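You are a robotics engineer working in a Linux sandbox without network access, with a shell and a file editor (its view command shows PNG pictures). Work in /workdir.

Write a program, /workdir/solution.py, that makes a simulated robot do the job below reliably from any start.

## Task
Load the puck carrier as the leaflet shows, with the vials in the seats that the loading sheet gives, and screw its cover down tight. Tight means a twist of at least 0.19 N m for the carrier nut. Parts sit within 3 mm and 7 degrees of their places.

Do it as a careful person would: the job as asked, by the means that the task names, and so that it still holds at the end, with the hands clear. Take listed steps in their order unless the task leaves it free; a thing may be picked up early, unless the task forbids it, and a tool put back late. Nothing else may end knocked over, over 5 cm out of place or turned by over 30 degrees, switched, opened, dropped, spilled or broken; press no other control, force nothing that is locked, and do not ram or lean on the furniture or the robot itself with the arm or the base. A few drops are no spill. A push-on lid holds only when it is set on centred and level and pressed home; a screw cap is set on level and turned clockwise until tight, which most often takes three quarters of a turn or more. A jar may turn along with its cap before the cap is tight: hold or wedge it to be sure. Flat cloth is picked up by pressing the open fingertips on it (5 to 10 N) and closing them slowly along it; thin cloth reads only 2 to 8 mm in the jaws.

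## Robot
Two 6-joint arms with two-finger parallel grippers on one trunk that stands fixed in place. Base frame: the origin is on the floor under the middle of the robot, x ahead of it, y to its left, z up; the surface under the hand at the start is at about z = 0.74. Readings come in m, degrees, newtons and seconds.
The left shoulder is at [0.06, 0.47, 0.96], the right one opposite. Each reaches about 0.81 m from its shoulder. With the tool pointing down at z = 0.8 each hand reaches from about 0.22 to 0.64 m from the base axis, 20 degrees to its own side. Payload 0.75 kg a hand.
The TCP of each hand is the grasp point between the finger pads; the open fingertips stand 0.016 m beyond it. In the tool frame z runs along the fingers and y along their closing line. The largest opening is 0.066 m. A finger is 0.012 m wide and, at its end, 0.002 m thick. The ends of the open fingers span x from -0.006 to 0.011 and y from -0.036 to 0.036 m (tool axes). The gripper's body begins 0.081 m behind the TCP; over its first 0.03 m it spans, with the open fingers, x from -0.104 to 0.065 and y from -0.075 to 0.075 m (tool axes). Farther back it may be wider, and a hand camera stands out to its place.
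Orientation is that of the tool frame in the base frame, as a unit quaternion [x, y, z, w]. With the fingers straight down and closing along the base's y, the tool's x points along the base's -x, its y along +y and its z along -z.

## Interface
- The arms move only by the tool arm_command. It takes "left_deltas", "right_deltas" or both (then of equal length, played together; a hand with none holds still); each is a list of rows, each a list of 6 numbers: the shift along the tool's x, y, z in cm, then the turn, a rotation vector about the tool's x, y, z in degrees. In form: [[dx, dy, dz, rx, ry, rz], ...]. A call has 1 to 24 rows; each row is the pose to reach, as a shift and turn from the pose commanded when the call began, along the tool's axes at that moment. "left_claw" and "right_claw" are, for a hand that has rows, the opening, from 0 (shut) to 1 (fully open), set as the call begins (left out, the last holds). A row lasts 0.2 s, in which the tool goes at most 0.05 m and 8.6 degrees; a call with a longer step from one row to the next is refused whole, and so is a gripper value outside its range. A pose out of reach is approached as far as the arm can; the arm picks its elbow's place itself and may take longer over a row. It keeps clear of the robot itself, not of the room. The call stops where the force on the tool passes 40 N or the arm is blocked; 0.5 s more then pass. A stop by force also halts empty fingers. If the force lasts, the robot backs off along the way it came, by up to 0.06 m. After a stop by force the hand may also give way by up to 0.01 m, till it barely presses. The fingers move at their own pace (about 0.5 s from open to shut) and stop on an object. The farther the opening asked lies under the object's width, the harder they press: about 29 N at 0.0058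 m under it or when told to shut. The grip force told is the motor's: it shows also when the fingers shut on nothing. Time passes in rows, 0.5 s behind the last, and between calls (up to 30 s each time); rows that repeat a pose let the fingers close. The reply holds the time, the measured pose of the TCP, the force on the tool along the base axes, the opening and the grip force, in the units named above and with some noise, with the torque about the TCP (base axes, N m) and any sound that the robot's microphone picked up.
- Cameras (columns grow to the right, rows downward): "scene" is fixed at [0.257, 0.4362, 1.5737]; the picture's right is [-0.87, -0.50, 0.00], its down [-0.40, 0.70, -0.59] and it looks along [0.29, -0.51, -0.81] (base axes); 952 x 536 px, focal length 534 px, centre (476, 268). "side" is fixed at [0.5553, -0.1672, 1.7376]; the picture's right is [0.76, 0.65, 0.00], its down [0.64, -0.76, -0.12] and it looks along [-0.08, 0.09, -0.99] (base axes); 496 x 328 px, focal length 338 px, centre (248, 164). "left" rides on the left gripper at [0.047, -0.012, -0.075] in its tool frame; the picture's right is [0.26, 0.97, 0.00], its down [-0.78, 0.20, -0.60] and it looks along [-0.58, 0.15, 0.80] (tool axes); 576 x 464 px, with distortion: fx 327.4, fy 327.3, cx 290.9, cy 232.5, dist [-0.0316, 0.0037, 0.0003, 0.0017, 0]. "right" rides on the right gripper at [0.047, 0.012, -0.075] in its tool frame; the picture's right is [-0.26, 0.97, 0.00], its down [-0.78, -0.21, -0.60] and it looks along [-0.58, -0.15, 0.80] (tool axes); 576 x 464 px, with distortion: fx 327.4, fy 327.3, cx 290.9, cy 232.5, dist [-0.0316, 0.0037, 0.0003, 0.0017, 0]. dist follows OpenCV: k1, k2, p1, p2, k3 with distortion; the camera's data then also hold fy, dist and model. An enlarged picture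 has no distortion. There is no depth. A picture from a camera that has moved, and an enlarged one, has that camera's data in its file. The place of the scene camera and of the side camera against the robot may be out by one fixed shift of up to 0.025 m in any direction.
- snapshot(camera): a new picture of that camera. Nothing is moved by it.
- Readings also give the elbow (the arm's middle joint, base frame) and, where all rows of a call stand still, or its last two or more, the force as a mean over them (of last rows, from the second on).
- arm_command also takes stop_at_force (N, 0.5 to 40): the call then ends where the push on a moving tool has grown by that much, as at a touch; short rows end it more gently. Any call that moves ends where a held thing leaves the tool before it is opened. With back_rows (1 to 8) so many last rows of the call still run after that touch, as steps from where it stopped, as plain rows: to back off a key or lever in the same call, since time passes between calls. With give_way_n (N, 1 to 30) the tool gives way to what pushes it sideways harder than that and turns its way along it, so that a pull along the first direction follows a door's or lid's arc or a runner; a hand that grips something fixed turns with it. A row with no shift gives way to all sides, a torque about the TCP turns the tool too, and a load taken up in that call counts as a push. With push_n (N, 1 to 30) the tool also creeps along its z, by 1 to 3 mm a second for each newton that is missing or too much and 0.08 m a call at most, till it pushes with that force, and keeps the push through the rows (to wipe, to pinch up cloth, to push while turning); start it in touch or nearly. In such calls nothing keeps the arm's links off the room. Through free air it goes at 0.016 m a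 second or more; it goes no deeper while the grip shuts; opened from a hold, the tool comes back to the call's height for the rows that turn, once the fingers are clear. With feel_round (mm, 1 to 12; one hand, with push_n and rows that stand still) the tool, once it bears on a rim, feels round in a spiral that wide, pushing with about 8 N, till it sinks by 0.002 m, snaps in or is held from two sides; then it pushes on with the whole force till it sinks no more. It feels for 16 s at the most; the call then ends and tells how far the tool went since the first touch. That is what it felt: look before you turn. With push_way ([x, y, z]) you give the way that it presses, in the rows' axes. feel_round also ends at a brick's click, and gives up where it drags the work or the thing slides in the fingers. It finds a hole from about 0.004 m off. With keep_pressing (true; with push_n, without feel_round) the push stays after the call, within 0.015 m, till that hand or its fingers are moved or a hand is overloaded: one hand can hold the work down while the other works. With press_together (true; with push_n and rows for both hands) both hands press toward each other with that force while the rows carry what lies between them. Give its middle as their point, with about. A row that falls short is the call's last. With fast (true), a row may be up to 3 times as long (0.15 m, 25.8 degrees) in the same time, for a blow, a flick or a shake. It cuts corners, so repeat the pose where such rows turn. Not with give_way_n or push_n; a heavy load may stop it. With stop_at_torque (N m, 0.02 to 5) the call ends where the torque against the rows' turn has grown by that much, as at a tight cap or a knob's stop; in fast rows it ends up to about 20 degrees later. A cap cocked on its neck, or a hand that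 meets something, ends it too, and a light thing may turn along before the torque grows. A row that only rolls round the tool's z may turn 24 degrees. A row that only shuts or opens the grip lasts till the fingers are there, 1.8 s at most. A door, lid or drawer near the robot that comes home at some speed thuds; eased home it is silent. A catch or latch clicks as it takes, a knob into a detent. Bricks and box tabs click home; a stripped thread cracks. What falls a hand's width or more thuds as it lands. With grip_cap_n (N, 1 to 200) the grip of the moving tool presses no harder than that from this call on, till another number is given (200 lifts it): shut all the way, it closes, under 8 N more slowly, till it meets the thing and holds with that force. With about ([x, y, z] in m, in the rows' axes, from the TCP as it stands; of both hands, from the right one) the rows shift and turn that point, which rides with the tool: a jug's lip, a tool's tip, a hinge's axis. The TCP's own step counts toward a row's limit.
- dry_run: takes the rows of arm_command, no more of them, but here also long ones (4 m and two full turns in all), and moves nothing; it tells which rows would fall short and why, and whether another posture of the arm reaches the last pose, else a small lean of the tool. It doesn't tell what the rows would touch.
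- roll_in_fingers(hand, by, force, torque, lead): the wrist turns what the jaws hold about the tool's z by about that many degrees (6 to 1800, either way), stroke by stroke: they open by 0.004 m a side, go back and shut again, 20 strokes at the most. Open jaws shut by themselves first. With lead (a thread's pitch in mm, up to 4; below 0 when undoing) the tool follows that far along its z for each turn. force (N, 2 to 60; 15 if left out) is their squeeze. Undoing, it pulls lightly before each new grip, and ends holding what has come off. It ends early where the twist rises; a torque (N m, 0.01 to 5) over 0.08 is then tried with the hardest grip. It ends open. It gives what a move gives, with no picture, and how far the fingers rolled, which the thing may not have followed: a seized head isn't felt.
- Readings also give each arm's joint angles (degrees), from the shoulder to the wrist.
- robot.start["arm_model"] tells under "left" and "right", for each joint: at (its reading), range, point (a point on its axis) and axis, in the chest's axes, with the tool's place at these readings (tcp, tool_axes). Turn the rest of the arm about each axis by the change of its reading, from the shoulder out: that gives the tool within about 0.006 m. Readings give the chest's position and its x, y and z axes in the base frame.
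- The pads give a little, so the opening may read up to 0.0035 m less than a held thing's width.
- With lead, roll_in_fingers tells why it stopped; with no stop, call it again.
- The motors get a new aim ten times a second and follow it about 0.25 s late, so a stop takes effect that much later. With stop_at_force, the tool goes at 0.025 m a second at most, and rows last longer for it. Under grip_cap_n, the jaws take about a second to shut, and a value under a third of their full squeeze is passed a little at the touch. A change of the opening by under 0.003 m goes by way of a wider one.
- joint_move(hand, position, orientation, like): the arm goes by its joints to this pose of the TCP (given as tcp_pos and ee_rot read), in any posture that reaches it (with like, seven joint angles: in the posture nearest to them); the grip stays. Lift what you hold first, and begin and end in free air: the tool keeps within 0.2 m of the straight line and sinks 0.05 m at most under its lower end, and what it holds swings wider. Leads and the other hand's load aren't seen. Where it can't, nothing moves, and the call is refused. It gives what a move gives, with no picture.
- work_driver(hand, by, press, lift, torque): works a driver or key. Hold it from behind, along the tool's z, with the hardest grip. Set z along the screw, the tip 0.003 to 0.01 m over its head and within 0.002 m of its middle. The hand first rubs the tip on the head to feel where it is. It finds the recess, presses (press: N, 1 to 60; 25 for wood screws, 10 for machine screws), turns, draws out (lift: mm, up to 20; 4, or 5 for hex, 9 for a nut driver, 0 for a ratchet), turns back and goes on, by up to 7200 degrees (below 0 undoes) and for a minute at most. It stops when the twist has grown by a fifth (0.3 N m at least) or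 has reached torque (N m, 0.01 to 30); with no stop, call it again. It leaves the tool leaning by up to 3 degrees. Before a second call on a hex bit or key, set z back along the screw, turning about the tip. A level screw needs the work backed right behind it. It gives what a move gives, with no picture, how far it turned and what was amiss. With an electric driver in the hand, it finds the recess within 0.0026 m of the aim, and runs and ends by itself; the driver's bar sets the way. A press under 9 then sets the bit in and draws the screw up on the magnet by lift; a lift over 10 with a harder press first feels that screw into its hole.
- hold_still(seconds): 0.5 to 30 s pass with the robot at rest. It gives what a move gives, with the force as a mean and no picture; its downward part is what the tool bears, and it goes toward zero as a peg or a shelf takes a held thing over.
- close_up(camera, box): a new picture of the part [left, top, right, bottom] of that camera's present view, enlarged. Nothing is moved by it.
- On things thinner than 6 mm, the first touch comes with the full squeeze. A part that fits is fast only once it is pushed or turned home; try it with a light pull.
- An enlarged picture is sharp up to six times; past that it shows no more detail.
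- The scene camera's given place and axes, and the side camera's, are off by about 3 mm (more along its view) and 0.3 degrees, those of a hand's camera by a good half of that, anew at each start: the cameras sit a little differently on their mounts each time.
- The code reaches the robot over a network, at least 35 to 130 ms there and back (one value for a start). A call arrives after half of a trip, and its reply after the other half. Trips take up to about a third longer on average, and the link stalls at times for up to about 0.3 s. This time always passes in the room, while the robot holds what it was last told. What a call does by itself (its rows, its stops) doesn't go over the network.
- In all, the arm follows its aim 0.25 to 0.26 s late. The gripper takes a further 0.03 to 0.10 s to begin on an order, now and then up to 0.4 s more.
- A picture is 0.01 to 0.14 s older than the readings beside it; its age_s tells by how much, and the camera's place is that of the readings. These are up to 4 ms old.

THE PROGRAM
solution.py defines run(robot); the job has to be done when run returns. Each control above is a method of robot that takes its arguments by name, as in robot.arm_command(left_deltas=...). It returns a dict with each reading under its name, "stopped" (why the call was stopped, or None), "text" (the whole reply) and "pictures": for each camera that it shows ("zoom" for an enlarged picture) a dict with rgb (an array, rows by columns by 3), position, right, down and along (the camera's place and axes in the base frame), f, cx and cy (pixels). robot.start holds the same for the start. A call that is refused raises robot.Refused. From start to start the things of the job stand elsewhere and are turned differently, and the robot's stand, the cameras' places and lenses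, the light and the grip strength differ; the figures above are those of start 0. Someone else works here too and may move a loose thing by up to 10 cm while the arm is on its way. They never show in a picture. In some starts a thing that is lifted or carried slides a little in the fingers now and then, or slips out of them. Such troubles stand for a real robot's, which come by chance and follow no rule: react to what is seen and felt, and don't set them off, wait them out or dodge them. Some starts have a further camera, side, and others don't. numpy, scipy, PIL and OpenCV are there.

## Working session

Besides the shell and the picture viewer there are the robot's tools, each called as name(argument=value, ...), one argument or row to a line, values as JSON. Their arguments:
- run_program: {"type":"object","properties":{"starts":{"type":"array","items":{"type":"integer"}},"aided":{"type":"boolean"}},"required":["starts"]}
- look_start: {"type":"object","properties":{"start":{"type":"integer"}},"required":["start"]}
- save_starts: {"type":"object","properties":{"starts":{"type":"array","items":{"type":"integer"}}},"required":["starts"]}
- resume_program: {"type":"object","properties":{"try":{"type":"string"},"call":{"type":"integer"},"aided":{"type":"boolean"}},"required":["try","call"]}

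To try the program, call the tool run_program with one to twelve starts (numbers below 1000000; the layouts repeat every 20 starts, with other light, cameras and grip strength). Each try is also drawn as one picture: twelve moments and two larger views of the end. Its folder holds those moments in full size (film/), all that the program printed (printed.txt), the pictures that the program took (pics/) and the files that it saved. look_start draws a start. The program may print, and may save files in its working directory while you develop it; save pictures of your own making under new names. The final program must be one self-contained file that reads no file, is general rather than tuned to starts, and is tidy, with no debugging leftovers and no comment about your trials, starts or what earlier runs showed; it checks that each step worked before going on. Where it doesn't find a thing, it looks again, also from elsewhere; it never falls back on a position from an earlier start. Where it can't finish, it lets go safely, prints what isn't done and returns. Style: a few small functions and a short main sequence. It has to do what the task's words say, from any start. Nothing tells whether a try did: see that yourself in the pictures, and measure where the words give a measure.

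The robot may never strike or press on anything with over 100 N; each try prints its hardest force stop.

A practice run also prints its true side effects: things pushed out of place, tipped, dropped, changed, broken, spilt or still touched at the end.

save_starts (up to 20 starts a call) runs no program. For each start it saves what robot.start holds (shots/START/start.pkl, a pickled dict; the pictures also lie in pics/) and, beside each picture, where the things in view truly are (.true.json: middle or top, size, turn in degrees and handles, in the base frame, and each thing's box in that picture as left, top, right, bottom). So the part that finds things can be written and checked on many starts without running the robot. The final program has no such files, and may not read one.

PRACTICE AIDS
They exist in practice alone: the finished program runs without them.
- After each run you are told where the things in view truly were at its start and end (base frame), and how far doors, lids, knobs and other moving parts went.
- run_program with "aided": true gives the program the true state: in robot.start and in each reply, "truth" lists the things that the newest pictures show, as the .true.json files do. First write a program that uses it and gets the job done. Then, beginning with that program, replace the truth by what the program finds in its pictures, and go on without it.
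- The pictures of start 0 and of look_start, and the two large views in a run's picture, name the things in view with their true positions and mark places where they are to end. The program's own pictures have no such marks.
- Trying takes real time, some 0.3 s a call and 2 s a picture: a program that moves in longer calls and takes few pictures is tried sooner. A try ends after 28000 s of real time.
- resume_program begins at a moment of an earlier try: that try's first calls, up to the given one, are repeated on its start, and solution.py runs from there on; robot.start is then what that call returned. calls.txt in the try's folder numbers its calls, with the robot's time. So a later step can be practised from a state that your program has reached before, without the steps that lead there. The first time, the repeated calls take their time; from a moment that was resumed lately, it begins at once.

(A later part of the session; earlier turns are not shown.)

```bash
cd /workdir; ls runs/*; cat runs/003*/printed.txt
```

```text
runs/002_start0:
calls.txt
film
film.png
pics
printed.txt
solution.py

runs/003_start0:
calls.txt
film
film.png
log.pkl
pics
printed.txt
solution.py
/workdir/runs/003_start0 ['.link', 'solution.py', 'printed.txt', 'pics'] True 2
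 1.63 2.4 [] cmd [ 0.42 -0.1   0.86] err [ 1.6 -3.3  0.6] [-0.11  0.11  0.  ] [45.4, 38.2, 0.0, 71.0, 0.0, 70.9, 45.4] [-1.3, -1.2, 0.5]
clock: 2.4
left_tcp_pos: [0.2778, 0.0821, 1.0696]
left_ee_rot: [0.002, 1.0, 0.009, -0.005]
left_wrist_force: [1.1, -1.2, 0.4]
left_moment: [0.03, 0.05, -0.02]
left_gripper_width: 0.0659
left_gripper_force: 0.1
left_joint angles: [60.7, 18.6, 0.0, 62.9, 0.1, 99.7, 60.4]
left_elbow: [0.134, 0.3372, 1.2245]
right_tcp_pos: [0.4216, -0.1033, 0.8606]
right_ee_rot: [0.0, 1.0, -0.001, -0.001]
right_wrist_force: [-1.3, -1.2, 0.5]
right_moment: [-0.03, 0.01, 0.03]
right_gripper_width: 0.066
right_gripper_force: 0.0
right_joint angles: [45.4, 38.2, 0.0, 71.0, 0.0, 70.9, 45.4]
right_elbow: [0.2235, -0.3044, 1.1606]
right joints allow a turn about the tool's z of: [130.0, -220.0]
chest position: [-0.0001, -0.0, 0.9601]
chest axes: [[1.0, 0.0, 0.0], [0.0, 1.0, 0.0], [0.0, 0.0, 1.0]]
{'stopped': None, 'clock': 2.4, 'left_tcp_pos': [0.2778, 0.0821, 1.0696], 'left_ee_rot': [0.002, 1.0, 0.009, -0.005], 'left_wrist_force': [1.1, -1.2, 0.4], 'left_moment': [0.03, 0.05, -0.02], 'left_gripper_width': 0.0659, 'left_gripper_force': 0.1, 'left_joint angles': [60.7, 18.6, 0.0, 62.9, 0.1, 99.7, 60.4], 'left_elbow': [0.134, 0.3372, 1.2245], 'right_tcp_pos': [0.4216, -0.1033, 0.8606], 'right_ee_rot': [0.0, 1.0, -0.001, -0.001], 'right_wrist_force': [-1.3, -1.2, 0.5], 'right_moment': [-0.03, 0.01, 0.03], 'right_gripper_width': 0.066, 'right_gripper_force': 0.0, 'right_joint angles': [45.4, 38.2, 0.0, 71.0, 0.0, 70.9, 45.4], 'right_elbow': [0.2235, -0.3044, 1.1606], "right joints allow a turn about the tool's z of": [130.0, -220.0], 'chest position': [-0.0001, -0.0, 0.9601], 'chest axes': [[1.0, 0.0, 0.0], [0.0, 1.0, 0.0], [0.0, 0.0, 1.0]]}
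 0.95 3.6 [] cmd [ 0.42 -0.1   0.86] err [ 2.  -2.5  0.4] [ 0.11 -0.11 -0.11] [45.4, 38.2, 0.0, 71.0, 0.0, 70.7, 45.4] [-1.2, -0.4, 0.4]
 1.13 4.8 [] cmd [ 0.42 -0.1   0.86] err [ 1.9 -2.4  0.4] [ 0.11 -0.11  0.  ] [45.4, 38.2, 0.0, 71.0, 0.0, 70.7, 45.4] [-1.0, -1.2, -1.0]
ax0 0.8 5.6 [] cmd [ 0.4215 -0.1     0.86  ] err [ 0.4 -2.4  0.3] [0. 0. 0.] [45.4, 38.2, 0.0, 71.0, 0.0, 70.8, 45.4] [-2.5, -3.5, 0.3]
ax0 1.24 6.5 [] cmd [ 0.423 -0.1    0.86 ] err [-0.7 -2.1  0.6] [0. 0. 0.] [45.4, 38.4, 0.0, 70.6, 0.0, 71.0, 45.4] [-2.9, -2.9, 0.4]
ax0 0.56 7.3 [] cmd [ 0.4245 -0.1     0.86  ] err [-1.  -0.6  0.7] [0. 0. 0.] [45.4, 38.7, 0.0, 70.0, 0.0, 71.3, 45.4] [-2.9, -1.9, 0.1]
ax0 0.56 8.1 [] cmd [ 0.426 -0.1    0.86 ] err [-1.6  0.1  0.9] [0. 0. 0.] [45.4, 39.0, 0.0, 69.5, 0.0, 71.5, 45.4] [-2.6, -3.3, -0.2]
ax0 0.57 8.9 [] cmd [ 0.4275 -0.1     0.86  ] err [-2.4  0.9  1.4] [0. 0. 0.] [45.4, 39.1, 0.0, 69.2, 0.0, 71.7, 45.4] [-3.4, -3.5, 0.1]
ax0 0.55 9.7 [] cmd [ 0.429 -0.1    0.86 ] err [-2.7  1.6  0.7] [0.   0.   0.23] [45.4, 39.5, 0.0, 68.6, 0.0, 71.9, 45.2] [-3.0, -2.0, -0.5]
ax0 0.77 10.5 [] cmd [ 0.4275 -0.1     0.86  ] err [-1.   1.5  0.7] [0.   0.   0.23] [45.4, 39.5, 0.0, 68.6, 0.0, 71.9, 45.1] [-0.3, 0.2, 0.0]
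ax0 0.65 11.4 [] cmd [ 0.426 -0.1    0.86 ] err [0.8 1.7 0.6] [ 0.11 -0.11  0.23] [45.4, 39.5, 0.0, 68.6, 0.0, 71.8, 45.1] [0.2, 0.8, 0.9]
ax0 1.37 12.3 [] cmd [ 0.4245 -0.1     0.86  ] err [ 1.8  1.  -1.3] [0.   0.   0.23] [45.4, 39.5, 0.0, 69.0, 0.0, 71.6, 45.1] [1.5, 1.5, 0.4]
ax0 0.86 13.1 [] cmd [ 0.423 -0.1    0.86 ] err [ 2.2 -0.1 -3.1] [-0.23  0.23  0.11] [45.4, 39.5, 0.0, 69.3, 0.0, 71.4, 45.2] [2.2, 2.1, -0.1]
ax0 0.64 13.9 [] cmd [ 0.4215 -0.1     0.86  ] err [ 2.7 -1.3 -5.4] [-0.34  0.34  0.  ] [45.4, 39.5, 0.0, 69.8, 0.0, 71.2, 45.3] [3.0, 2.3, 0.1]
ax0 0.79 14.7 [] cmd [ 0.42 -0.1   0.86] err [ 2.7 -2.1 -7.5] [-0.46  0.46 -0.11] [45.4, 39.5, 0.0, 70.3, 0.0, 70.9, 45.4] [3.5, 2.5, -0.2]
ax0 0.69 15.5 [] cmd [ 0.4185 -0.1     0.86  ] err [ 2.3 -3.  -9.4] [-0.69  0.57 -0.11] [45.5, 39.4, 0.0, 70.8, 0.0, 70.8, 45.6] [2.9, 3.0, -0.7]
ax0 0.71 16.3 [] cmd [ 0.417 -0.1    0.86 ] err [  2.6  -2.8 -10. ] [-0.69  0.57 -0.11] [45.6, 39.2, 0.0, 71.2, 0.0, 70.5, 45.6] [3.3, 2.7, -0.8]
ax0 0.61 17.2 [] cmd [ 0.4155 -0.1     0.86  ] err [ 2.8 -3.  -9.3] [-0.69  0.57 -0.11] [45.7, 39.0, 0.0, 71.6, 0.0, 70.4, 45.7] [3.7, 2.4, 0.0]
ax0 1.33 18.0 [] cmd [ 0.414 -0.1    0.86 ] err [ 2.9 -3.  -8.6] [-0.57  0.57 -0.11] [45.8, 38.7, 0.0, 71.9, 0.0, 70.3, 45.8] [3.8, 4.0, -1.2]
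ax0 0.77 18.8 [] cmd [ 0.4125 -0.1     0.86  ] err [ 3.1 -2.8 -8.6] [-0.57  0.57 -0.11] [45.9, 38.6, 0.0, 72.2, 0.0, 70.1, 45.9] [2.4, 2.8, 0.2]
ax0 0.78 19.6 [] cmd [ 0.411 -0.1    0.86 ] err [ 3.4 -2.6 -8.3] [-0.57  0.57 -0.11] [46.0, 38.4, 0.0, 72.4, 0.0, 70.0, 46.0] [3.1, 2.5, -1.2]
ax0 0.65 20.4 [] cmd [ 0.4125 -0.1     0.86  ] err [ 1.8 -2.5 -8.2] [-0.57  0.46  0.  ] [46.0, 38.4, 0.0, 72.4, 0.0, 70.0, 46.0] [2.0, 1.7, -0.3]
ax0 0.65 21.2 [] cmd [ 0.414 -0.1    0.86 ] err [ 0.  -2.8 -8. ] [-0.69  0.57  0.  ] [46.1, 38.4, 0.0, 72.5, 0.0, 70.1, 46.0] [0.3, 0.4, -0.3]
ax0 0.64 22.1 [] cmd [ 0.4155 -0.1     0.86  ] err [-1.6 -2.9 -7.8] [-0.69  0.69  0.  ] [46.1, 38.4, 0.0, 72.4, 0.0, 70.2, 46.0] [-1.0, -0.9, -0.9]
ax0 0.8 23.0 [] cmd [ 0.417 -0.1    0.86 ] err [-1.9 -1.8 -5.4] [-0.57  0.46  0.  ] [46.1, 38.4, 0.0, 71.9, 0.0, 70.5, 46.0] [-0.4, -1.1, -0.2]
ax0 1.22 23.8 [] cmd [ 0.4185 -0.1     0.86  ] err [-2.2 -0.3 -2.9] [-0.46  0.23  0.  ] [46.1, 38.4, 0.0, 71.4, 0.0, 70.7, 46.0] [-1.9, -2.1, 0.3]
ax0 0.6 24.6 [] cmd [ 0.42 -0.1   0.86] err [-2.9  0.6 -1.4] [-0.23  0.23  0.  ] [46.0, 38.4, 0.0, 71.1, 0.0, 70.8, 46.0] [-2.4, -2.0, 0.2]
ax1 0.76 25.4 [] cmd [ 0.42   -0.0985  0.86  ] err [-1.8 -0.2  0.3] [-0.11  0.    0.11] [46.0, 38.4, 0.0, 70.7, 0.0, 71.0, 45.9] [-1.5, -1.7, 0.3]
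ax1 0.79 26.2 [] cmd [ 0.42  -0.097  0.86 ] err [-1.6 -1.2  1. ] [-0.11  0.    0.11] [46.0, 38.4, 0.0, 70.6, 0.0, 71.1, 45.9] [-2.0, -2.6, 1.0]
ax1 0.77 27.0 [] cmd [ 0.42   -0.0955  0.86  ] err [-0.4 -1.4  0.7] [0.   0.   0.11] [46.0, 38.7, 0.0, 70.1, 0.0, 71.3, 45.9] [-2.8, -2.5, 1.2]
ax1 0.78 27.9 [] cmd [ 0.42  -0.094  0.86 ] err [-0.1 -2.5  1.5] [0.   0.   0.11] [46.0, 38.8, 0.0, 69.8, 0.0, 71.5, 45.9] [-2.5, -2.5, 0.0]
ax1 0.79 28.7 [] cmd [ 0.42   -0.0925  0.86  ] err [ 1.3 -2.8  0.8] [0. 0. 0.] [46.1, 39.1, 0.0, 69.2, 0.0, 71.6, 46.0] [-2.8, -2.9, -0.1]
ax1 1.44 29.5 [] cmd [ 0.42  -0.091  0.86 ] err [ 1.5 -3.6  1. ] [ 0.   -0.11 -0.11] [46.1, 39.3, 0.0, 68.9, 0.0, 71.8, 46.1] [-1.8, -3.0, 0.0]
ax1 0.79 30.3 [] cmd [ 0.42   -0.0925  0.86  ] err [ 1.6 -1.8  0.5] [ 0.    0.   -0.11] [46.1, 39.4, 0.0, 68.8, 0.0, 71.8, 46.1] [-0.6, -2.1, -1.1]
ax1 0.56 31.1 [] cmd [ 0.42  -0.094  0.86 ] err [ 1.6 -0.4  0.6] [ 0.    0.   -0.11] [46.1, 39.4, 0.0, 68.8, 0.0, 71.8, 46.1] [-0.5, -0.8, 0.5]
ax1 0.78 31.9 [] cmd [ 0.42   -0.0955  0.86  ] err [1.7 1.3 0.1] [ 0.11 -0.11  0.  ] [46.1, 39.4, 0.0, 68.9, 0.0, 71.6, 46.1] [1.9, 1.2, 0.0]
ax1 0.78 32.8 [] cmd [ 0.42  -0.097  0.86 ] err [ 0.3  1.4 -2.8] [-0.11  0.11  0.  ] [46.1, 39.4, 0.0, 69.5, 0.0, 71.3, 46.1] [1.3, 2.2, 0.2]
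ax1 0.77 33.6 [] cmd [ 0.42   -0.0985  0.86  ] err [-0.9  1.3 -4.9] [-0.34  0.46  0.11] [46.1, 39.4, 0.0, 69.9, 0.0, 71.3, 46.0] [1.5, 3.2, -1.6]
ax1 0.68 34.4 [] cmd [ 0.42 -0.1   0.86] err [-1.1  2.2 -5.8] [-0.46  0.34  0.23] [46.0, 39.4, 0.0, 70.1, 0.0, 71.2, 45.8] [2.4, 2.3, -0.9]
ax1 1.37 35.2 [] cmd [ 0.42   -0.1015  0.86  ] err [-1.1  2.5 -6.8] [-0.57  0.57  0.23] [46.0, 39.4, 0.0, 70.3, 0.0, 71.1, 45.7] [3.2, 3.8, 0.0]
ax1 0.78 36.0 [] cmd [ 0.42  -0.103  0.86 ] err [-1.5  2.6 -8.3] [-0.69  0.57  0.23] [45.9, 39.4, 0.0, 70.6, 0.0, 70.9, 45.7] [3.0, 2.7, -1.1]
ax1 0.78 36.9 [] cmd [ 0.42   -0.1045  0.86  ] err [-1.7  2.6 -8.7] [-0.69  0.57  0.23] [45.8, 39.2, 0.0, 71.1, 0.0, 70.7, 45.6] [3.2, 3.7, -0.5]
ax1 0.78 37.7 [] cmd [ 0.42  -0.106  0.86 ] err [-2.2  2.5 -8. ] [-0.69  0.57  0.23] [45.7, 38.8, 0.0, 71.7, 0.0, 70.4, 45.5] [2.9, 4.1, -1.3]
ax1 0.78 38.5 [] cmd [ 0.42   -0.1075  0.86  ] err [-2.5  2.7 -8.5] [-0.57  0.57  0.23] [45.6, 38.5, 0.0, 72.3, 0.0, 70.1, 45.4] [2.9, 3.0, -0.3]
ax1 0.78 39.3 [] cmd [ 0.42  -0.109  0.86 ] err [-2.5  2.8 -8.2] [-0.57  0.57  0.23] [45.5, 38.3, 0.0, 72.6, 0.0, 69.9, 45.3] [2.7, 4.1, -0.4]
ax1 0.79 40.1 [] cmd [ 0.42   -0.1075  0.86  ] err [-2.7  1.  -8.1] [-0.69  0.57  0.23] [45.5, 38.3, 0.0, 72.6, 0.0, 70.0, 45.3] [-0.3, 0.8, -0.9]
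ax1 1.42 40.9 [] cmd [ 0.42  -0.106  0.86 ] err [-2.9 -0.5 -7.6] [-0.69  0.69  0.23] [45.5, 38.3, 0.0, 72.5, 0.0, 70.2, 45.3] [-0.1, -0.8, -1.3]
ax1 0.79 41.7 [] cmd [ 0.42   -0.1045  0.86  ] err [-2.8 -2.  -7.4] [-0.69  0.57  0.23] [45.5, 38.3, 0.0, 72.5, 0.0, 70.2, 45.3] [-1.5, -0.8, -0.6]
ax1 0.81 42.6 [] cmd [ 0.42  -0.103  0.86 ] err [-1.7 -2.8 -6.3] [-0.46  0.46  0.23] [45.5, 38.3, 0.0, 72.2, 0.0, 70.3, 45.3] [-1.3, -1.1, -0.7]
ax1 0.81 43.4 [] cmd [ 0.42   -0.1015  0.86  ] err [-0.5 -3.  -3.7] [-0.46  0.34  0.23] [45.5, 38.3, 0.0, 71.7, 0.0, 70.5, 45.3] [-1.1, -2.3, 0.0]
ax1 0.82 44.2 [] cmd [ 0.42 -0.1   0.86] err [ 0.3 -3.5 -1.8] [-0.34  0.23  0.  ] [45.5, 38.3, 0.0, 71.3, 0.0, 70.8, 45.4] [-1.7, -2.1, -1.3]
ax2 0.78 45.0 [] cmd [ 0.42   -0.1     0.8615] err [ 0.5 -3.2 -2.2] [-0.34  0.23  0.  ] [45.5, 38.3, 0.0, 71.1, 0.0, 71.0, 45.4] [-0.9, -2.4, -0.2]
ax2 0.84 45.8 [] cmd [ 0.42  -0.1    0.863] err [ 0.5 -3.2 -2.8] [-0.34  0.34  0.  ] [45.5, 38.3, 0.0, 70.9, 0.0, 71.3, 45.4] [-1.7, -2.6, -0.5]
ax2 1.28 46.6 [] cmd [ 0.42   -0.1     0.8645] err [ 0.7 -2.9 -3.7] [-0.34  0.34  0.  ] [45.5, 38.3, 0.0, 70.8, 0.0, 71.4, 45.4] [-1.8, -2.5, -0.1]
ax2 0.79 47.4 [] cmd [ 0.42  -0.1    0.866] err [ 0.6 -3.  -4.9] [-0.46  0.34  0.  ] [45.5, 38.3, 0.0, 70.7, 0.0, 71.5, 45.5] [0.3, -1.0, 0.2]
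ax2 0.75 48.2 [] cmd [ 0.42   -0.1     0.8675] err [ 0.3 -3.1 -6.2] [-0.46  0.46  0.  ] [45.5, 38.3, 0.0, 70.7, 0.0, 71.7, 45.5] [0.1, -0.3, -0.2]
ax2 0.78 49.1 [] cmd [ 0.42  -0.1    0.869] err [ 0.  -3.5 -6.5] [-0.57  0.46  0.  ] [45.5, 38.3, 0.0, 70.5, 0.0, 72.0, 45.5] [-0.5, -1.5, -1.4]
ax2 0.81 49.9 [] cmd [ 0.42   -0.1     0.8675] err [ 0.1 -3.3 -4.8] [-0.57  0.46  0.  ] [45.5, 38.3, 0.0, 70.5, 0.0, 72.0, 45.5] [-0.2, 0.6, -0.6]
ax2 0.87 50.8 [] cmd [ 0.42  -0.1    0.866] err [ 0.5 -2.6 -3.5] [-0.46  0.34  0.  ] [45.5, 38.2, 0.0, 70.5, 0.0, 71.8, 45.5] [0.4, -0.6, 0.0]
ax2 0.63 51.6 [] cmd [ 0.42   -0.1     0.8645] err [ 0.9 -2.1 -1.9] [-0.34  0.23  0.  ] [45.5, 38.2, 0.0, 70.5, 0.0, 71.7, 45.5] [-0.9, -0.8, 0.2]
ax2 1.45 52.4 [] cmd [ 0.42  -0.1    0.863] err [ 1.5 -1.5 -0.5] [-0.11  0.11  0.  ] [45.6, 38.3, 0.0, 70.5, 0.0, 71.4, 45.5] [-0.8, -0.8, 0.4]
ax2 0.72 53.2 [] cmd [ 0.42   -0.1     0.8615] err [ 2.2 -1.   1.1] [ 0.11 -0.11  0.  ] [45.6, 38.3, 0.0, 70.5, 0.0, 71.2, 45.5] [0.1, 0.2, 0.0]
ax2 0.69 54.0 [] cmd [ 0.42 -0.1   0.86] err [ 2.2 -1.   2.6] [ 0.11 -0.11  0.  ] [45.6, 38.3, 0.0, 70.5, 0.0, 71.1, 45.5] [-0.6, -1.6, 0.5]
ax2 0.63 54.9 [] cmd [ 0.42   -0.1     0.8585] err [ 2.5 -0.6  4. ] [ 0.23 -0.23  0.  ] [45.6, 38.3, 0.0, 70.5, 0.0, 71.0, 45.5] [-0.3, -0.4, 0.5]
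ax2 0.67 55.7 [] cmd [ 0.42  -0.1    0.857] err [2.9 0.1 5.5] [ 0.34 -0.46  0.  ] [45.6, 38.3, 0.0, 70.5, 0.0, 70.8, 45.5] [0.9, 0.3, 1.3]
ax2 0.63 56.5 [] cmd [ 0.42   -0.1     0.8555] err [3.3 0.5 6. ] [ 0.46 -0.46  0.  ] [45.6, 38.3, 0.0, 70.6, 0.0, 70.4, 45.5] [1.3, -0.3, 0.3]
ax2 0.71 57.3 [] cmd [ 0.42  -0.1    0.854] err [3.3 0.4 5.6] [ 0.46 -0.46  0.  ] [45.6, 38.5, 0.0, 70.6, 0.0, 70.3, 45.5] [-0.1, -0.8, 1.4]
ax2 1.19 58.1 [] cmd [ 0.42   -0.1     0.8525] err [3.5 1.2 5.8] [ 0.46 -0.46  0.  ] [45.6, 38.7, 0.0, 70.6, 0.0, 70.1, 45.5] [-0.5, 0.6, 1.3]
ax2 0.55 58.9 [] cmd [ 0.42  -0.1    0.851] err [3.3 0.5 5.8] [ 0.46 -0.46  0.  ] [45.6, 38.7, 0.0, 70.9, 0.0, 69.8, 45.5] [0.9, 0.4, 0.9]
ax2 0.58 59.7 [] cmd [ 0.42   -0.1     0.8525] err [3.1 0.5 3.5] [ 0.46 -0.46  0.  ] [45.6, 38.8, 0.0, 70.9, 0.0, 69.8, 45.5] [-0.6, 0.5, -0.3]
ax2 0.56 60.5 [] cmd [ 0.42  -0.1    0.854] err [2.5 0.  1.8] [ 0.23 -0.34  0.  ] [45.6, 38.8, 0.0, 70.9, 0.0, 70.0, 45.5] [-0.3, -0.3, 0.3]
ax2 0.54 61.4 [] cmd [ 0.42   -0.1     0.8555] err [ 1.6 -0.8 -0. ] [ 0.   -0.11  0.  ] [45.6, 38.8, 0.0, 70.9, 0.0, 70.3, 45.5] [-0.7, -0.8, 0.5]
ax2 0.66 62.2 [] cmd [ 0.42  -0.1    0.857] err [ 1.2 -1.2 -1.5] [-0.11  0.    0.  ] [45.6, 38.8, 0.0, 70.9, 0.0, 70.4, 45.5] [1.4, -0.5, -0.3]
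ax2 0.83 63.0 [] cmd [ 0.42   -0.1     0.8585] err [ 0.4 -1.6 -2.7] [-0.34  0.23  0.  ] [45.6, 38.8, 0.0, 70.9, 0.0, 70.7, 45.5] [-2.1, -1.7, 0.1]
ax2 1.48 63.8 [] cmd [ 0.42 -0.1   0.86] err [ 0.4 -1.6 -4.1] [-0.34  0.23  0.  ] [45.6, 38.8, 0.0, 70.9, 0.0, 70.7, 45.5] [-0.8, 0.0, -0.5]
0.9849185943603516 taken ['stopped', 'text', 'taken', 'pictures']
0.9650287628173828 1.95 times; it has an f, cx and cy of its own
```

```bash
cd /workdir; cat > w/kin.py <<'E'
import numpy as np
from scipy.spatial.transform import Rotation as Rot
from scipy.optimize import least_squares
def rx(a): c,s=np.cos(a),np.sin(a); return np.array([[1,0,0],[0,c,-s],[0,s,c]])
def ry(a): c,s=np.cos(a),np.sin(a); return np.array([[c,0,s],[0,1,0],[-s,0,c]])
def rz(a): c,s=np.cos(a),np.sin(a); return np.array([[c,-s,0],[s,c,0],[0,0,1]])
SG={'left':np.array([-1,1,1,-1,1,-1]),'right':np.ones(6)}
SH={'left':np.array([.06,.47,.96]),'right':np.array([.06,-.47,.96])}
def fk(q,h,P=(0.05955,0.3,0.3,0.2),el=False):
    R=rz(q[0])@ry(q[1]); e=SH[h]+R@[P[0],0,P[1]]
    R=R@ry(q[2]); w=e+R@[0,0,P[2]]
    R=R@rz(q[3])@ry(q[4])@rz(q[5])
    T=np.eye(4);T[:3,:3]=R;T[:3,3]=w+R[:,2]*P[3]
    return (T,e) if el else T
def ik(T,h,P=(0.05955,0.3,0.3,0.2)):
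    w=T[:3,3]-T[:3,2]*P[3]-SH[h]
    q0=np.arctan2(w[1],w[0]); r=np.hypot(w[0],w[1]); d=np.linalg.norm(w)
    L=np.hypot(P[0],P[1]); off=np.arctan2(P[0],P[1])
    a=np.arctan2(r,w[2])
    u=a-np.arccos((L*L+d*d-P[2]**2)/(2*L*d)); f=a+np.arccos((P[2]**2+d*d-L*L)/(2*P[2]*d))
    q1=u-off;q2=f-q1
    M=(rz(q0)@ry(f)).T@T[:3,:3]
    return np.array([q0,q1,q2,np.arctan2(M[1,2],M[0,2]),np.arccos(M[2,2]),np.arctan2(M[2,1],-M[2,0])])
def qread(r,h):
    q0=np.radians(np.delete(r[h+'_joint angles'],2))*SG[h]
    Rm=Rot.from_quat(r[h+'_ee_rot']).as_matrix()
    def res(q):
        T,e=fk(q,h,el=True)
        return np.r_[(q-q0)/np.radians(.03),(T[:3,3]-r[h+'_tcp_pos'])/1e-4,(e-r[h+'_elbow'])/5e-5,Rot.from_matrix(T[:3,:3]@Rm.T).as_rotvec()/np.radians(.04)]
    s=least_squares(res,q0)
    return s.x
E
python3 -c "
import sys,pickle;sys.path.insert(0,'w')
from kin import *
np.set_printoptions(precision=2,suppress=True,linewidth=200)
for i in range(3):
  s=pickle.load(open(f'shots/{i}/start.pkl','rb'))
  for h in SH:
    m=s['arm_model'][h];q=np.radians(np.delete(m['at'],2))*SG[h]
    T,e=fk(q,h,el=True);print((T[:3,3]-[0,0,.96]-m['tcp'])*1000,(e-[0,0,.96]-m['point'][3])*1000,np.abs(T[:3,:3].T-m['tool_axes']).max(), np.degrees(ik(T,h)-q))
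L=pickle.load(open('runs/003_start0/log.pkl','rb'))
import matplotlib;matplotlib.use('Agg');import matplotlib.pyplot as plt
QC=np.degrees([ik(C,'right') for t,C,r in L]);QM=np.degrees([qread(r,'right') for t,C,r in L])
f,a=plt.subplots(6,2,figsize=(16,12))
for j in range(6):
    a[j,0].plot(QC[:,j],'.-');a[j,0].plot(QM[:,j],'.-');a[j,1].plot(QC[:,j]-QM[:,j],'.-');a[j,1].grid()
plt.tight_layout();plt.savefig('w/a.png',dpi=80)
"

```

```text
[-0.05  0.04 -0.25] [ 0.01 -0.03 -0.04] 0.0008726998938857495 [ 0.  0. -0.  0.  0.  0.]
[-0.09 -0.04 -0.25] [ 0.01  0.02 -0.04] 0.0008570260368801139 [ 0.  0. -0.  0.  0.  0.]
[-0.04 -0.01 -0.22] [0.03 0.02 0.03] 0.0008047387923777586 [ 0.  0. -0.  0. -0.  0.]
[-0.09  0.06 -0.21] [0.02 0.01 0.03] 0.0008729829371599712 [ 0.  0. -0.  0.  0.  0.]
[-0.14 -0.04 -0.19] [-0.01  0.01  0.06] 0.0008901039718077937 [ 0. -0.  0. -0.  0.  0.]
[-0.06  0.   -0.3 ] [ 0.    0.   -0.02] 0.0008548049954209477 [-0.  0.  0. -0.  0.  0.]Traceback (most recent call last):
  File "<string>", line 11, in <module>
    import matplotlib;matplotlib.use('Agg');import matplotlib.pyplot as plt
    ^^^^^^^^^^^^^^^^^
ModuleNotFoundError: No module named 'matplotlib'
```

View /workdir/w/a.png

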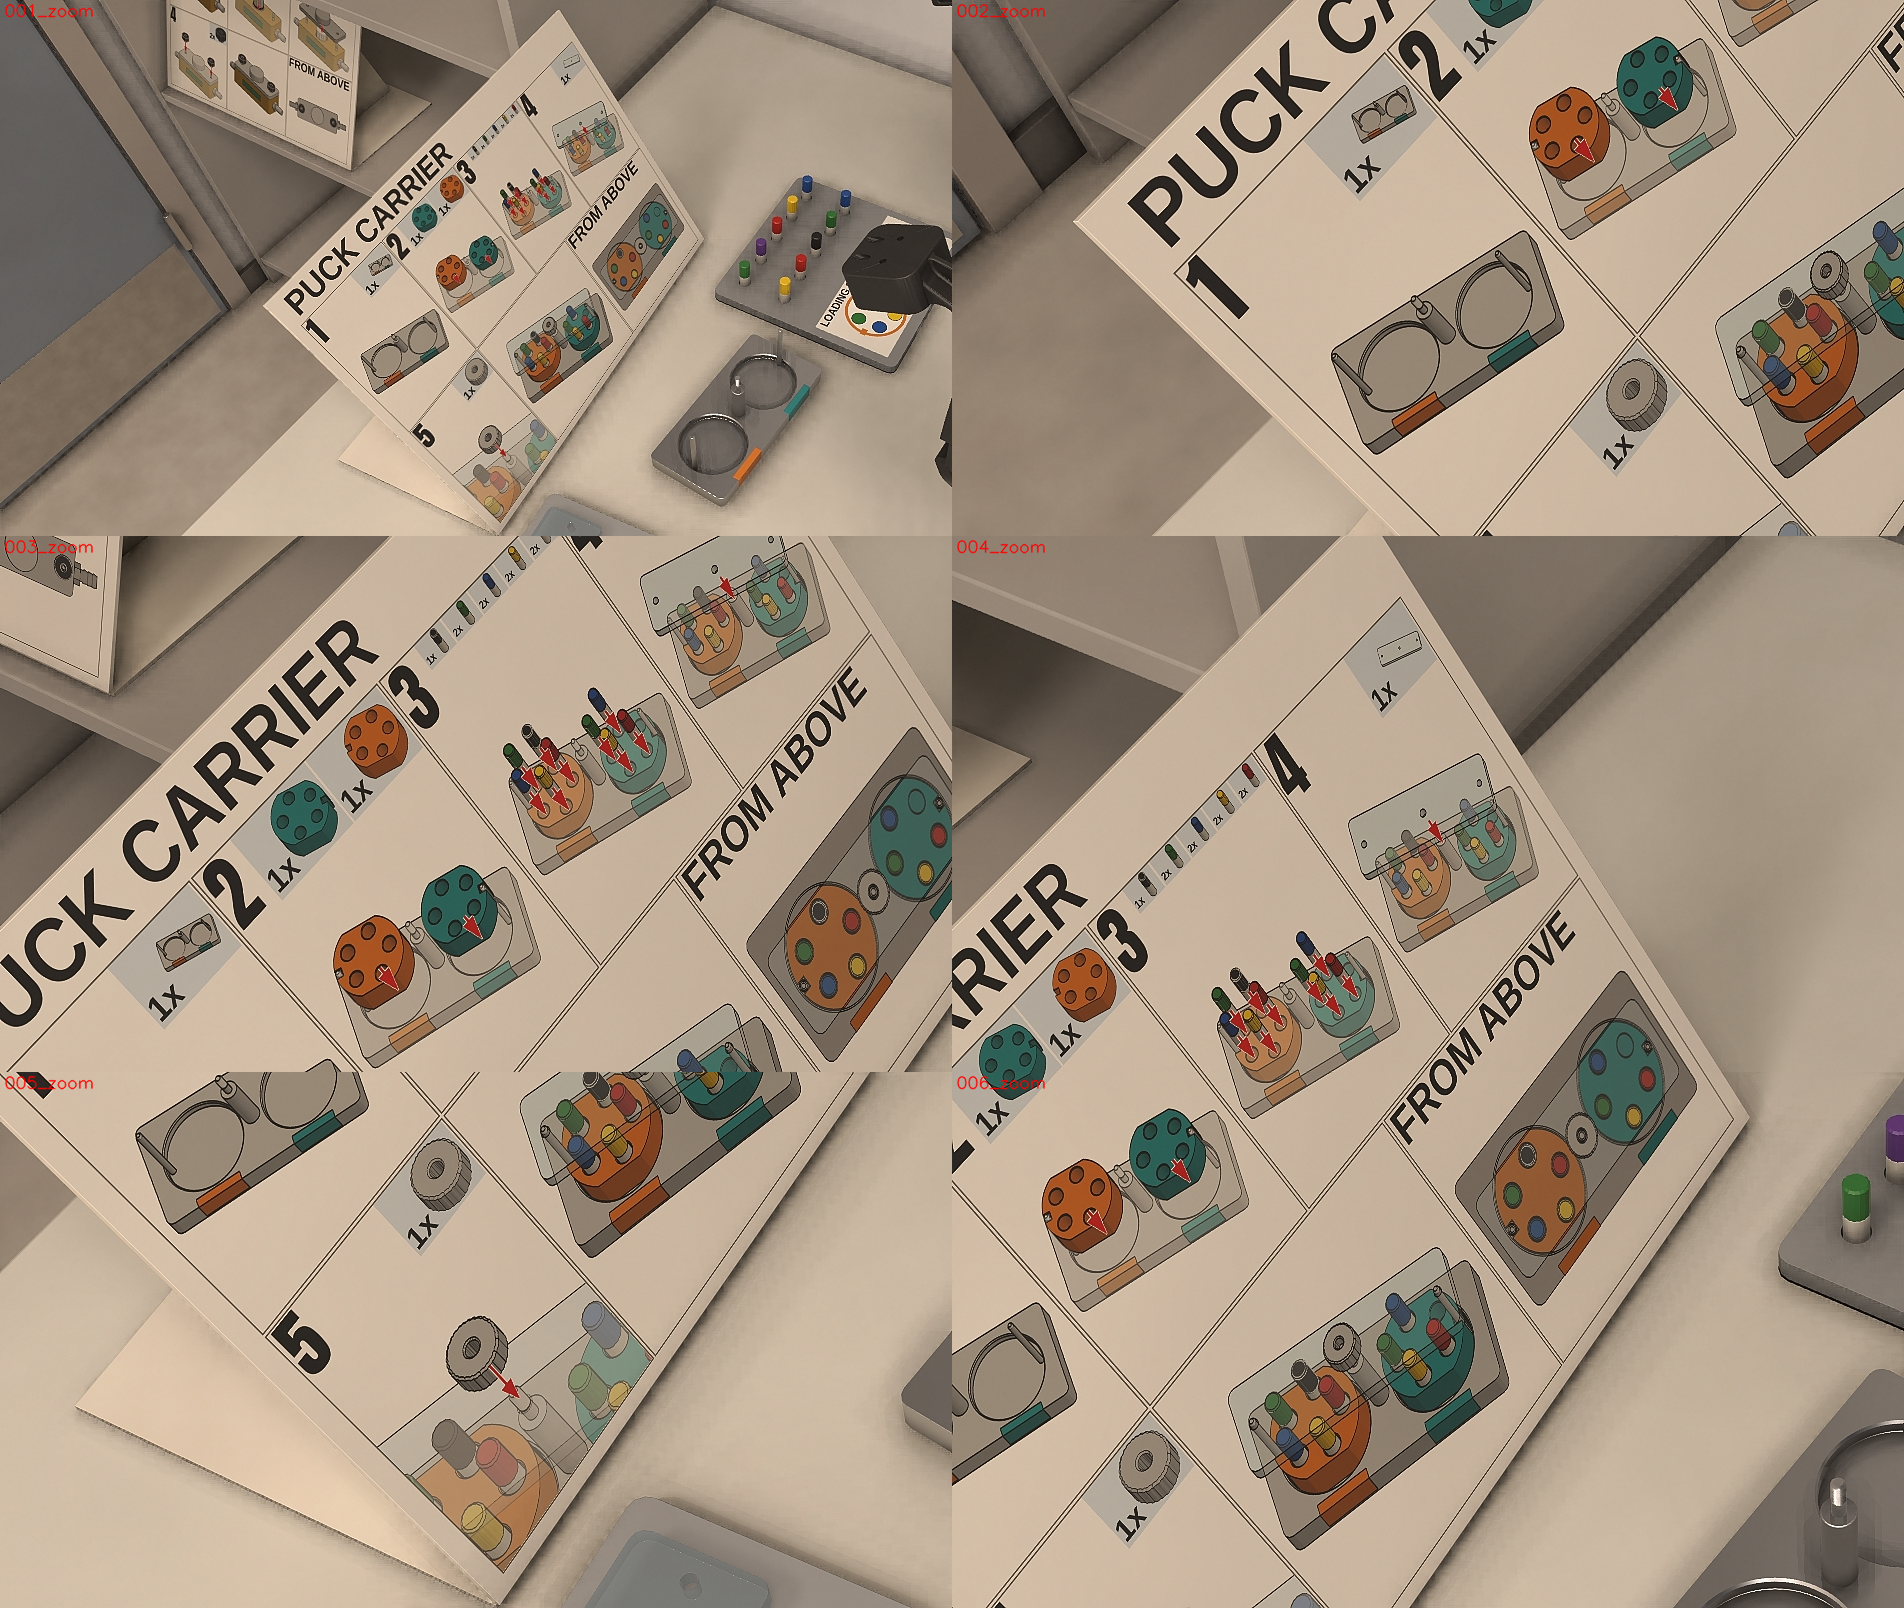

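```bash
cd /workdir; sed -i "s/q0=np.radians(np.delete(r\[h+'_joint angles'\],2))\*SG\[h\]/q0=np.radians(np.delete(r[h+'_joint angles'],2)-[0,0,0.048,0,0,0])*SG[h]/" w/kin.py
python3 -c "
import sys,pickle;sys.path.insert(0,'w')
from kin import *
np.set_printoptions(precision=2,suppress=True,linewidth=200)
L=pickle.load(open('runs/003_start0/log.pkl','rb'))
QC=np.degrees([ik(C,'right') for t,C,r in L]);QM=np.degrees([qread(r,'right') for t,C,r in L])
for i in range(0,len(L),2): print(L[i][0],(QM[i]-QM[max(i-1,0)])[[0,1,2,4]],QC[i]-QM[i])
"

```

```text
 [0. 0. 0. 0.] [ 0.4   0.29 -0.32 -0.02 -0.05  0.39]
 [-0.41  0.26 -0.26  0.11] [ 0.81  0.02 -0.06 -0.48  0.09  0.59]
ax0 [ 0.43  0.11 -0.3   0.21] [ 0.14  0.33 -0.54 -0.04  0.15  0.15]
ax0 [-0.04  0.01 -0.24  0.13] [-0.17  0.48 -0.53  0.04  0.14 -0.12]
ax0 [-0.57  0.82 -1.02  0.4 ] [-0.2  -0.03  0.02 -0.14 -0.07 -0.05]
ax0 [-0.    0.    0.01 -0.12] [ 0.05 -0.48  0.83 -0.13 -0.32  0.25]
ax0 [-0.    0.    0.37 -0.13] [ 0.3  -0.92  0.9  -0.12 -0.32  0.38]
ax0 [ 0.02 -0.01  0.48 -0.28] [ 0.05 -1.2   0.6   0.32 -0.1   0.19]
ax0 [ 0.13 -0.27  0.52 -0.35] [ 0.58 -1.53  0.61 -0.15 -0.06  0.46]
ax0 [-0.03 -0.45  0.52 -0.18] [ 0.52 -1.36  0.61 -0.07 -0.17  0.45]
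ax0 [-0.03 -0.37  0.45 -0.17] [ 0.74 -1.35  0.73 -0.28 -0.22  0.59]
ax0 [ 0.01 -0.01  0.02  0.11] [ 0.48 -0.92 -0.03 -0.25  0.02  0.37]
ax0 [-0.    0.   -0.5   0.29] [ 0.24 -0.51 -0.24 -0.24 -0.04  0.13]
ax0 [-0.01 -0.   -0.3   0.11] [ 0.   -0.08 -0.21 -0.29 -0.02 -0.1 ]
ax1 [ 0.01 -0.   -0.14  0.09] [ 0.23  0.36 -0.52 -0.26  0.07  0.23]
ax1 [ 0.39 -0.16 -0.05  0.12] [-0.02  0.75 -0.86  0.21  0.21  0.23]
ax1 [-0.09 -0.19  0.03  0.03] [ 0.51  0.85 -1.01 -0.11  0.37  0.39]
ax1 [-0.   -0.   -0.    0.01] [ 0.02  0.07  0.16  0.14 -0.14  0.04]
ax1 [ 0.   -0.    0.59 -0.29] [-0.22 -0.38  0.29  0.14 -0.   -0.15]
ax1 [-0.02 -0.    0.19 -0.12] [-0.43 -0.83  0.52  0.18 -0.23 -0.1 ]
ax1 [-0.03 -0.    0.33 -0.18] [-0.58 -1.26  0.77  0.28 -0.35 -0.26]
ax1 [-0.25 -0.12  0.32 -0.15] [-0.34 -1.38  0.79 -0.02 -0.33 -0.15]
ax1 [-0.13 -0.48  0.61 -0.27] [-0.61 -0.96  0.29  0.19 -0.01 -0.3 ]
ax1 [ 0.  -0.  -0.1  0.2] [ 0.32 -0.73 -0.17 -0.51 -0.05  0.27]
ax1 [-0.02  0.01 -0.27  0.06] [ 0.57 -0.3  -0.66 -0.48  0.24  0.51]
ax1 [ 0.    0.   -0.41  0.27] [ 0.8   0.13 -0.55 -0.49  0.07  0.59]
ax2 [-0.    0.   -0.19  0.29] [ 0.8  -0.08 -0.37 -0.52  0.    0.59]
ax2 [ 0.01  0.   -0.07  0.12] [ 0.79 -0.29 -0.41 -0.5   0.22  0.52]
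ax2 [ 0.   -0.01 -0.19  0.35] [ 0.78 -0.48 -0.42 -0.5   0.15  0.52]
ax2 [ 0.01 -0.    0.02 -0.22] [ 0.77 -0.27 -0.18 -0.52 -0.07  0.52]
ax2 [ 0.01  0.01  0.01 -0.28] [ 0.76 -0.07  0.06 -0.54 -0.1   0.52]
ax2 [ 0.   -0.    0.02 -0.05] [ 0.77  0.14  0.28 -0.53 -0.25  0.52]
ax2 [ 0.01  0.   -0.   -0.21] [ 0.75  0.36  0.5  -0.53 -0.34  0.52]
ax2 [-0.44  0.22 -0.01 -0.11] [ 0.43  0.22  0.69 -0.21 -0.33  0.36]
ax2 [-0.01 -0.    0.31 -0.29] [ 0.58  0.37  0.52 -0.37 -0.22  0.44]
ax2 [0.01 0.   0.02 0.2 ] [ 0.57  0.12  0.24 -0.37  0.04  0.43]
ax2 [-0.   -0.    0.01  0.13] [ 0.57 -0.11 -0.01 -0.37  0.05  0.43]
ax2 [ 0.   -0.   -0.01  0.01] [ 0.56 -0.32 -0.19 -0.4   0.16  0.43]
```

```bash
cd /workdir; python3 -c "
import sys,pickle;sys.path.insert(0,'w')
from kin import *
np.set_printoptions(precision=2,suppress=True,linewidth=200)
L=pickle.load(open('runs/003_start0/log.pkl','rb'))
h='right'
for t,C,r in L[::2]:
    q0=np.radians(np.delete(r[h+'_joint angles'],2)-[0,0,0.048,0,0,0])
    T,e=fk(q0,h,el=True)
    print(t,(T[:3,3]-r[h+'_tcp_pos'])*1000,(e-r[h+'_elbow'])*1000,np.degrees(ik(C,h)-q0))
"

```

```text
 [ 0.38  0.37 -0.09] [-0.38 -0.18 -1.67] [ 0.38  0.14 -0.16  0.   -0.04  0.38]
 [ 0.57 -0.03  0.11] [-3.88  1.22 -0.37] [ 0.38  0.14 -0.16  0.    0.16  0.38]
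ax0 [0.66 0.16 0.09] [-0.19 -0.09  0.32] [ 0.15  0.38 -0.55  0.    0.22  0.15]
ax0 [ 0.59  0.02 -0.19] [ 1.06  0.28 -1.73] [-0.09  0.21 -0.25  0.    0.08 -0.09]
ax0 [ 0.35  0.2  -0.06] [-1.35  0.19  1.21] [-0.32  0.16 -0.16  0.    0.05 -0.12]
ax0 [0.09 0.35 0.05] [-1.35  0.19  1.21] [-0.09 -0.29  0.65  0.   -0.22  0.21]
ax0 [0.14 0.58 0.27] [-1.35  0.19  1.21] [ 0.15 -0.72  0.75  0.   -0.18  0.35]
ax0 [ 0.21  0.11 -0.26] [ 2.75 -1.11  1.41] [ 0.38 -1.16  0.54  0.   -0.04  0.38]
ax0 [0.07 0.08 0.53] [-1.45  0.34  1.65] [ 0.42 -1.28  0.42  0.    0.01  0.42]
ax0 [0.03 0.04 0.2 ] [-0.03  0.59  1.8 ] [ 0.47 -1.2   0.48  0.   -0.13  0.47]
ax0 [0.52 0.13 0.14] [-2.44  0.32 -0.88] [ 0.51 -1.32  0.73  0.   -0.17  0.51]
ax0 [-0.34  0.31 -0.64] [-2.73  0.6  -0.88] [ 0.17 -0.9  -0.12  0.    0.07  0.27]
ax0 [-0.19  0.61 -0.31] [-2.73  0.6  -0.88] [-0.08 -0.48 -0.28  0.    0.01  0.02]
ax0 [ 0.66 -0.13 -0.38] [-2.44  0.32 -0.88] [-0.22 -0.06 -0.26  0.    0.06 -0.22]
ax1 [ 0.44 -0.21 -0.31] [-2.44  0.32 -0.88] [ 0.02  0.39 -0.57  0.    0.13  0.12]
ax1 [ 0.36 -0.44 -0.46] [ 1.92 -0.89 -2.31] [ 0.25  0.44 -0.59  0.    0.1   0.35]
ax1 [-0.01  0.25 -0.03] [ 0.91  2.52 -2.37] [ 0.37  0.4  -0.53  0.    0.18  0.37]
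ax1 [ 0.13  0.29 -0.04] [ 1.94  0.36 -0.88] [ 0.15 -0.16  0.41  0.   -0.2   0.15]
ax1 [ 0.14  0.15 -0.11] [ 1.94  0.36 -0.88] [-0.08 -0.61  0.53  0.   -0.07 -0.08]
ax1 [ 0.26 -0.28 -0.07] [ 2.24  0.08 -0.88] [-0.22 -1.06  0.74  0.   -0.34 -0.02]
ax1 [ 0.21  0.56 -0.03] [ 2.54 -0.21 -0.88] [-0.35 -1.5   1.04  0.   -0.4  -0.15]
ax1 [ 0.14  0.3  -0.32] [-0.3   0.25  0.59] [-0.38 -1.33  0.72  0.   -0.25 -0.18]
ax1 [ 0.24  0.24 -0.04] [ 3.28  1.15 -0.17] [-0.42 -1.25  0.6   0.   -0.1  -0.22]
ax1 [ 0.28  0.17 -0.14] [-2.22  3.65  0.03] [-0.18 -0.83 -0.08  0.   -0.05  0.02]
ax1 [-0.04  0.36  0.02] [-2.22  3.65  0.03] [ 0.05 -0.4  -0.56  0.    0.2   0.25]
ax1 [ 0.07  0.21 -0.07] [-2.22  3.65  0.03] [ 0.28  0.04 -0.46  0.    0.06  0.38]
ax2 [ 0.11  0.16 -0.09] [-2.22  3.65  0.03] [ 0.28 -0.17 -0.28  0.   -0.01  0.38]
ax2 [ 0.25  0.2  -0.  ] [-2.22  3.65  0.03] [ 0.28 -0.38 -0.31  0.    0.23  0.28]
ax2 [ 0.35  0.19 -0.4 ] [-2.22  3.65  0.03] [ 0.28 -0.58 -0.34  0.    0.17  0.28]
ax2 [ 0.46 -0.09  0.49] [-2.46  3.4   0.43] [ 0.28 -0.28 -0.11  0.   -0.07  0.28]
ax2 [-0.33  0.32 -0.42] [-2.51  3.93  0.03] [ 0.18 -0.17  0.12  0.   -0.11  0.28]
ax2 [-0.29  0.57 -0.52] [-2.51  3.93  0.03] [ 0.18  0.04  0.34  0.   -0.24  0.28]
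ax2 [-0.26  0.22 -0.41] [-2.51  3.93  0.03] [ 0.18  0.26  0.56  0.   -0.37  0.28]
ax2 [-0.04  0.55  0.2 ] [-1.33  1.33  0.61] [ 0.18  0.28  0.66  0.   -0.29  0.28]
ax2 [-0.17  0.32 -0.29] [-1.95  2.52 -0.2 ] [ 0.18  0.3   0.56  0.   -0.22  0.28]
ax2 [ 0.02  0.19 -0.2 ] [-1.71  2.77 -0.61] [ 0.18 -0.02  0.36  0.    0.01  0.28]
ax2 [0.34 0.39 0.1 ] [-1.71  2.77 -0.61] [ 0.18 -0.24  0.16  0.    0.03  0.28]
ax2 [ 0.41  0.04 -0.3 ] [-1.71  2.77 -0.61] [ 0.18 -0.46 -0.06  0.    0.16  0.28]
```

```bash
cd /workdir; python3 - <<'E'
s=open('w/kin.py').read()
s=s.replace("(e-r[h+'_elbow'])/5e-5,","")
open('w/kin.py','w').write(s)
E
cat > w/base.py <<'E'
import time, pickle, os
LOG=[]
def pose(r,h):
    T=np.eye(4);T[:3,:3]=Rot.from_quat(r[h+'_ee_rot']).as_matrix();T[:3,3]=r[h+'_tcp_pos'];return T
def row(A,B):
    D=np.linalg.inv(A)@B
    return [*(D[:3,3]*100),*np.degrees(Rot.from_matrix(D[:3,:3]).as_rotvec())]
def down(p,yaw=0,lean=0):
    T=np.eye(4);T[:3,:3]=rz(np.radians(yaw))@ry(np.pi-np.radians(lean));T[:3,3]=p;return T
class R:
    def __init__(s,robot):
        s.robot=robot;s.r=robot.start;s.C={h:pose(s.r,h) for h in SH}
    def send(s,paths,tag='',**k):
        a={h+'_deltas':[row(s.C[h],T) for T in p] for h,p in paths.items()}
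        s.r=s.robot.arm_command(**a,**k)
        for h,p in paths.items(): s.C[h]=p[-1].copy()
        LOG.append((tag,{h:c.copy() for h,c in s.C.items()},{k:v for k,v in s.r.items() if k!='pictures'}))
        if s.r['stopped']: print('STOP',tag,s.r['stopped'])
        return s.r
    def go(s,tg,tag='',v=3,**k):
        D={h:np.array(row(s.C[h],T)) for h,T in tg.items()}
        n=int(max(max(1,np.ceil(np.linalg.norm(d[:3])/v),np.ceil(np.linalg.norm(d[3:])/7)) for d in D.values()))
        def at(h,f):
            X=np.eye(4);X[:3,3]=D[h][:3]*f/100;X[:3,:3]=Rot.from_rotvec(np.radians(D[h][3:])*f).as_matrix();return s.C[h]@X
        P={h:[at(h,(i+1)/n) for i in range(n)] for h in tg}
        for i in range(0,n,24): s.send({h:p[i:i+24] for h,p in P.items()},tag,**k)
        return s.r
E
cat > w/exp.py <<'E'
def run(robot):
    b=R(robot)
    b.go({'right':down([0.47,-0.14,0.86],35,15),'left':down([0.42,0.12,0.87],-70,15)})
    q0={h:ik(b.C[h],h) for h in SH}
    d=0
    for s in [1]*16+[-1]*32+[1]*26:
        d+=s*np.radians(.1)
        b.send({h:[fk(q0[h]+d,h)] for h in SH},'step')
    rng=np.random.default_rng(0)
    A=np.radians([.4,.8,.6,.25,.25,.3])
    for name,seq in [('d1',[2,-1.7,1.45,-1.25,1.1,-1,.8,0]),('d2',[1.6,1.6,-1.3,-1.3,1.1,1.1,-1,-1,.9,.9,0]),('d3',[2.5,-2.3,2.1,-1.9,1.7,-1.55,1.4,-1.25,1.1,-1,0])]:
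        for i in range(12):
            d=np.radians(rng.normal(0,.25,6))
            b.send({h:[fk(q0[h]+d+A*a,h) for a in seq] for h in SH},name)
    pickle.dump(LOG,open('log.pkl','wb'))
E
cat w/kin.py w/base.py w/exp.py > solution.py
```

```text
(no output)
```

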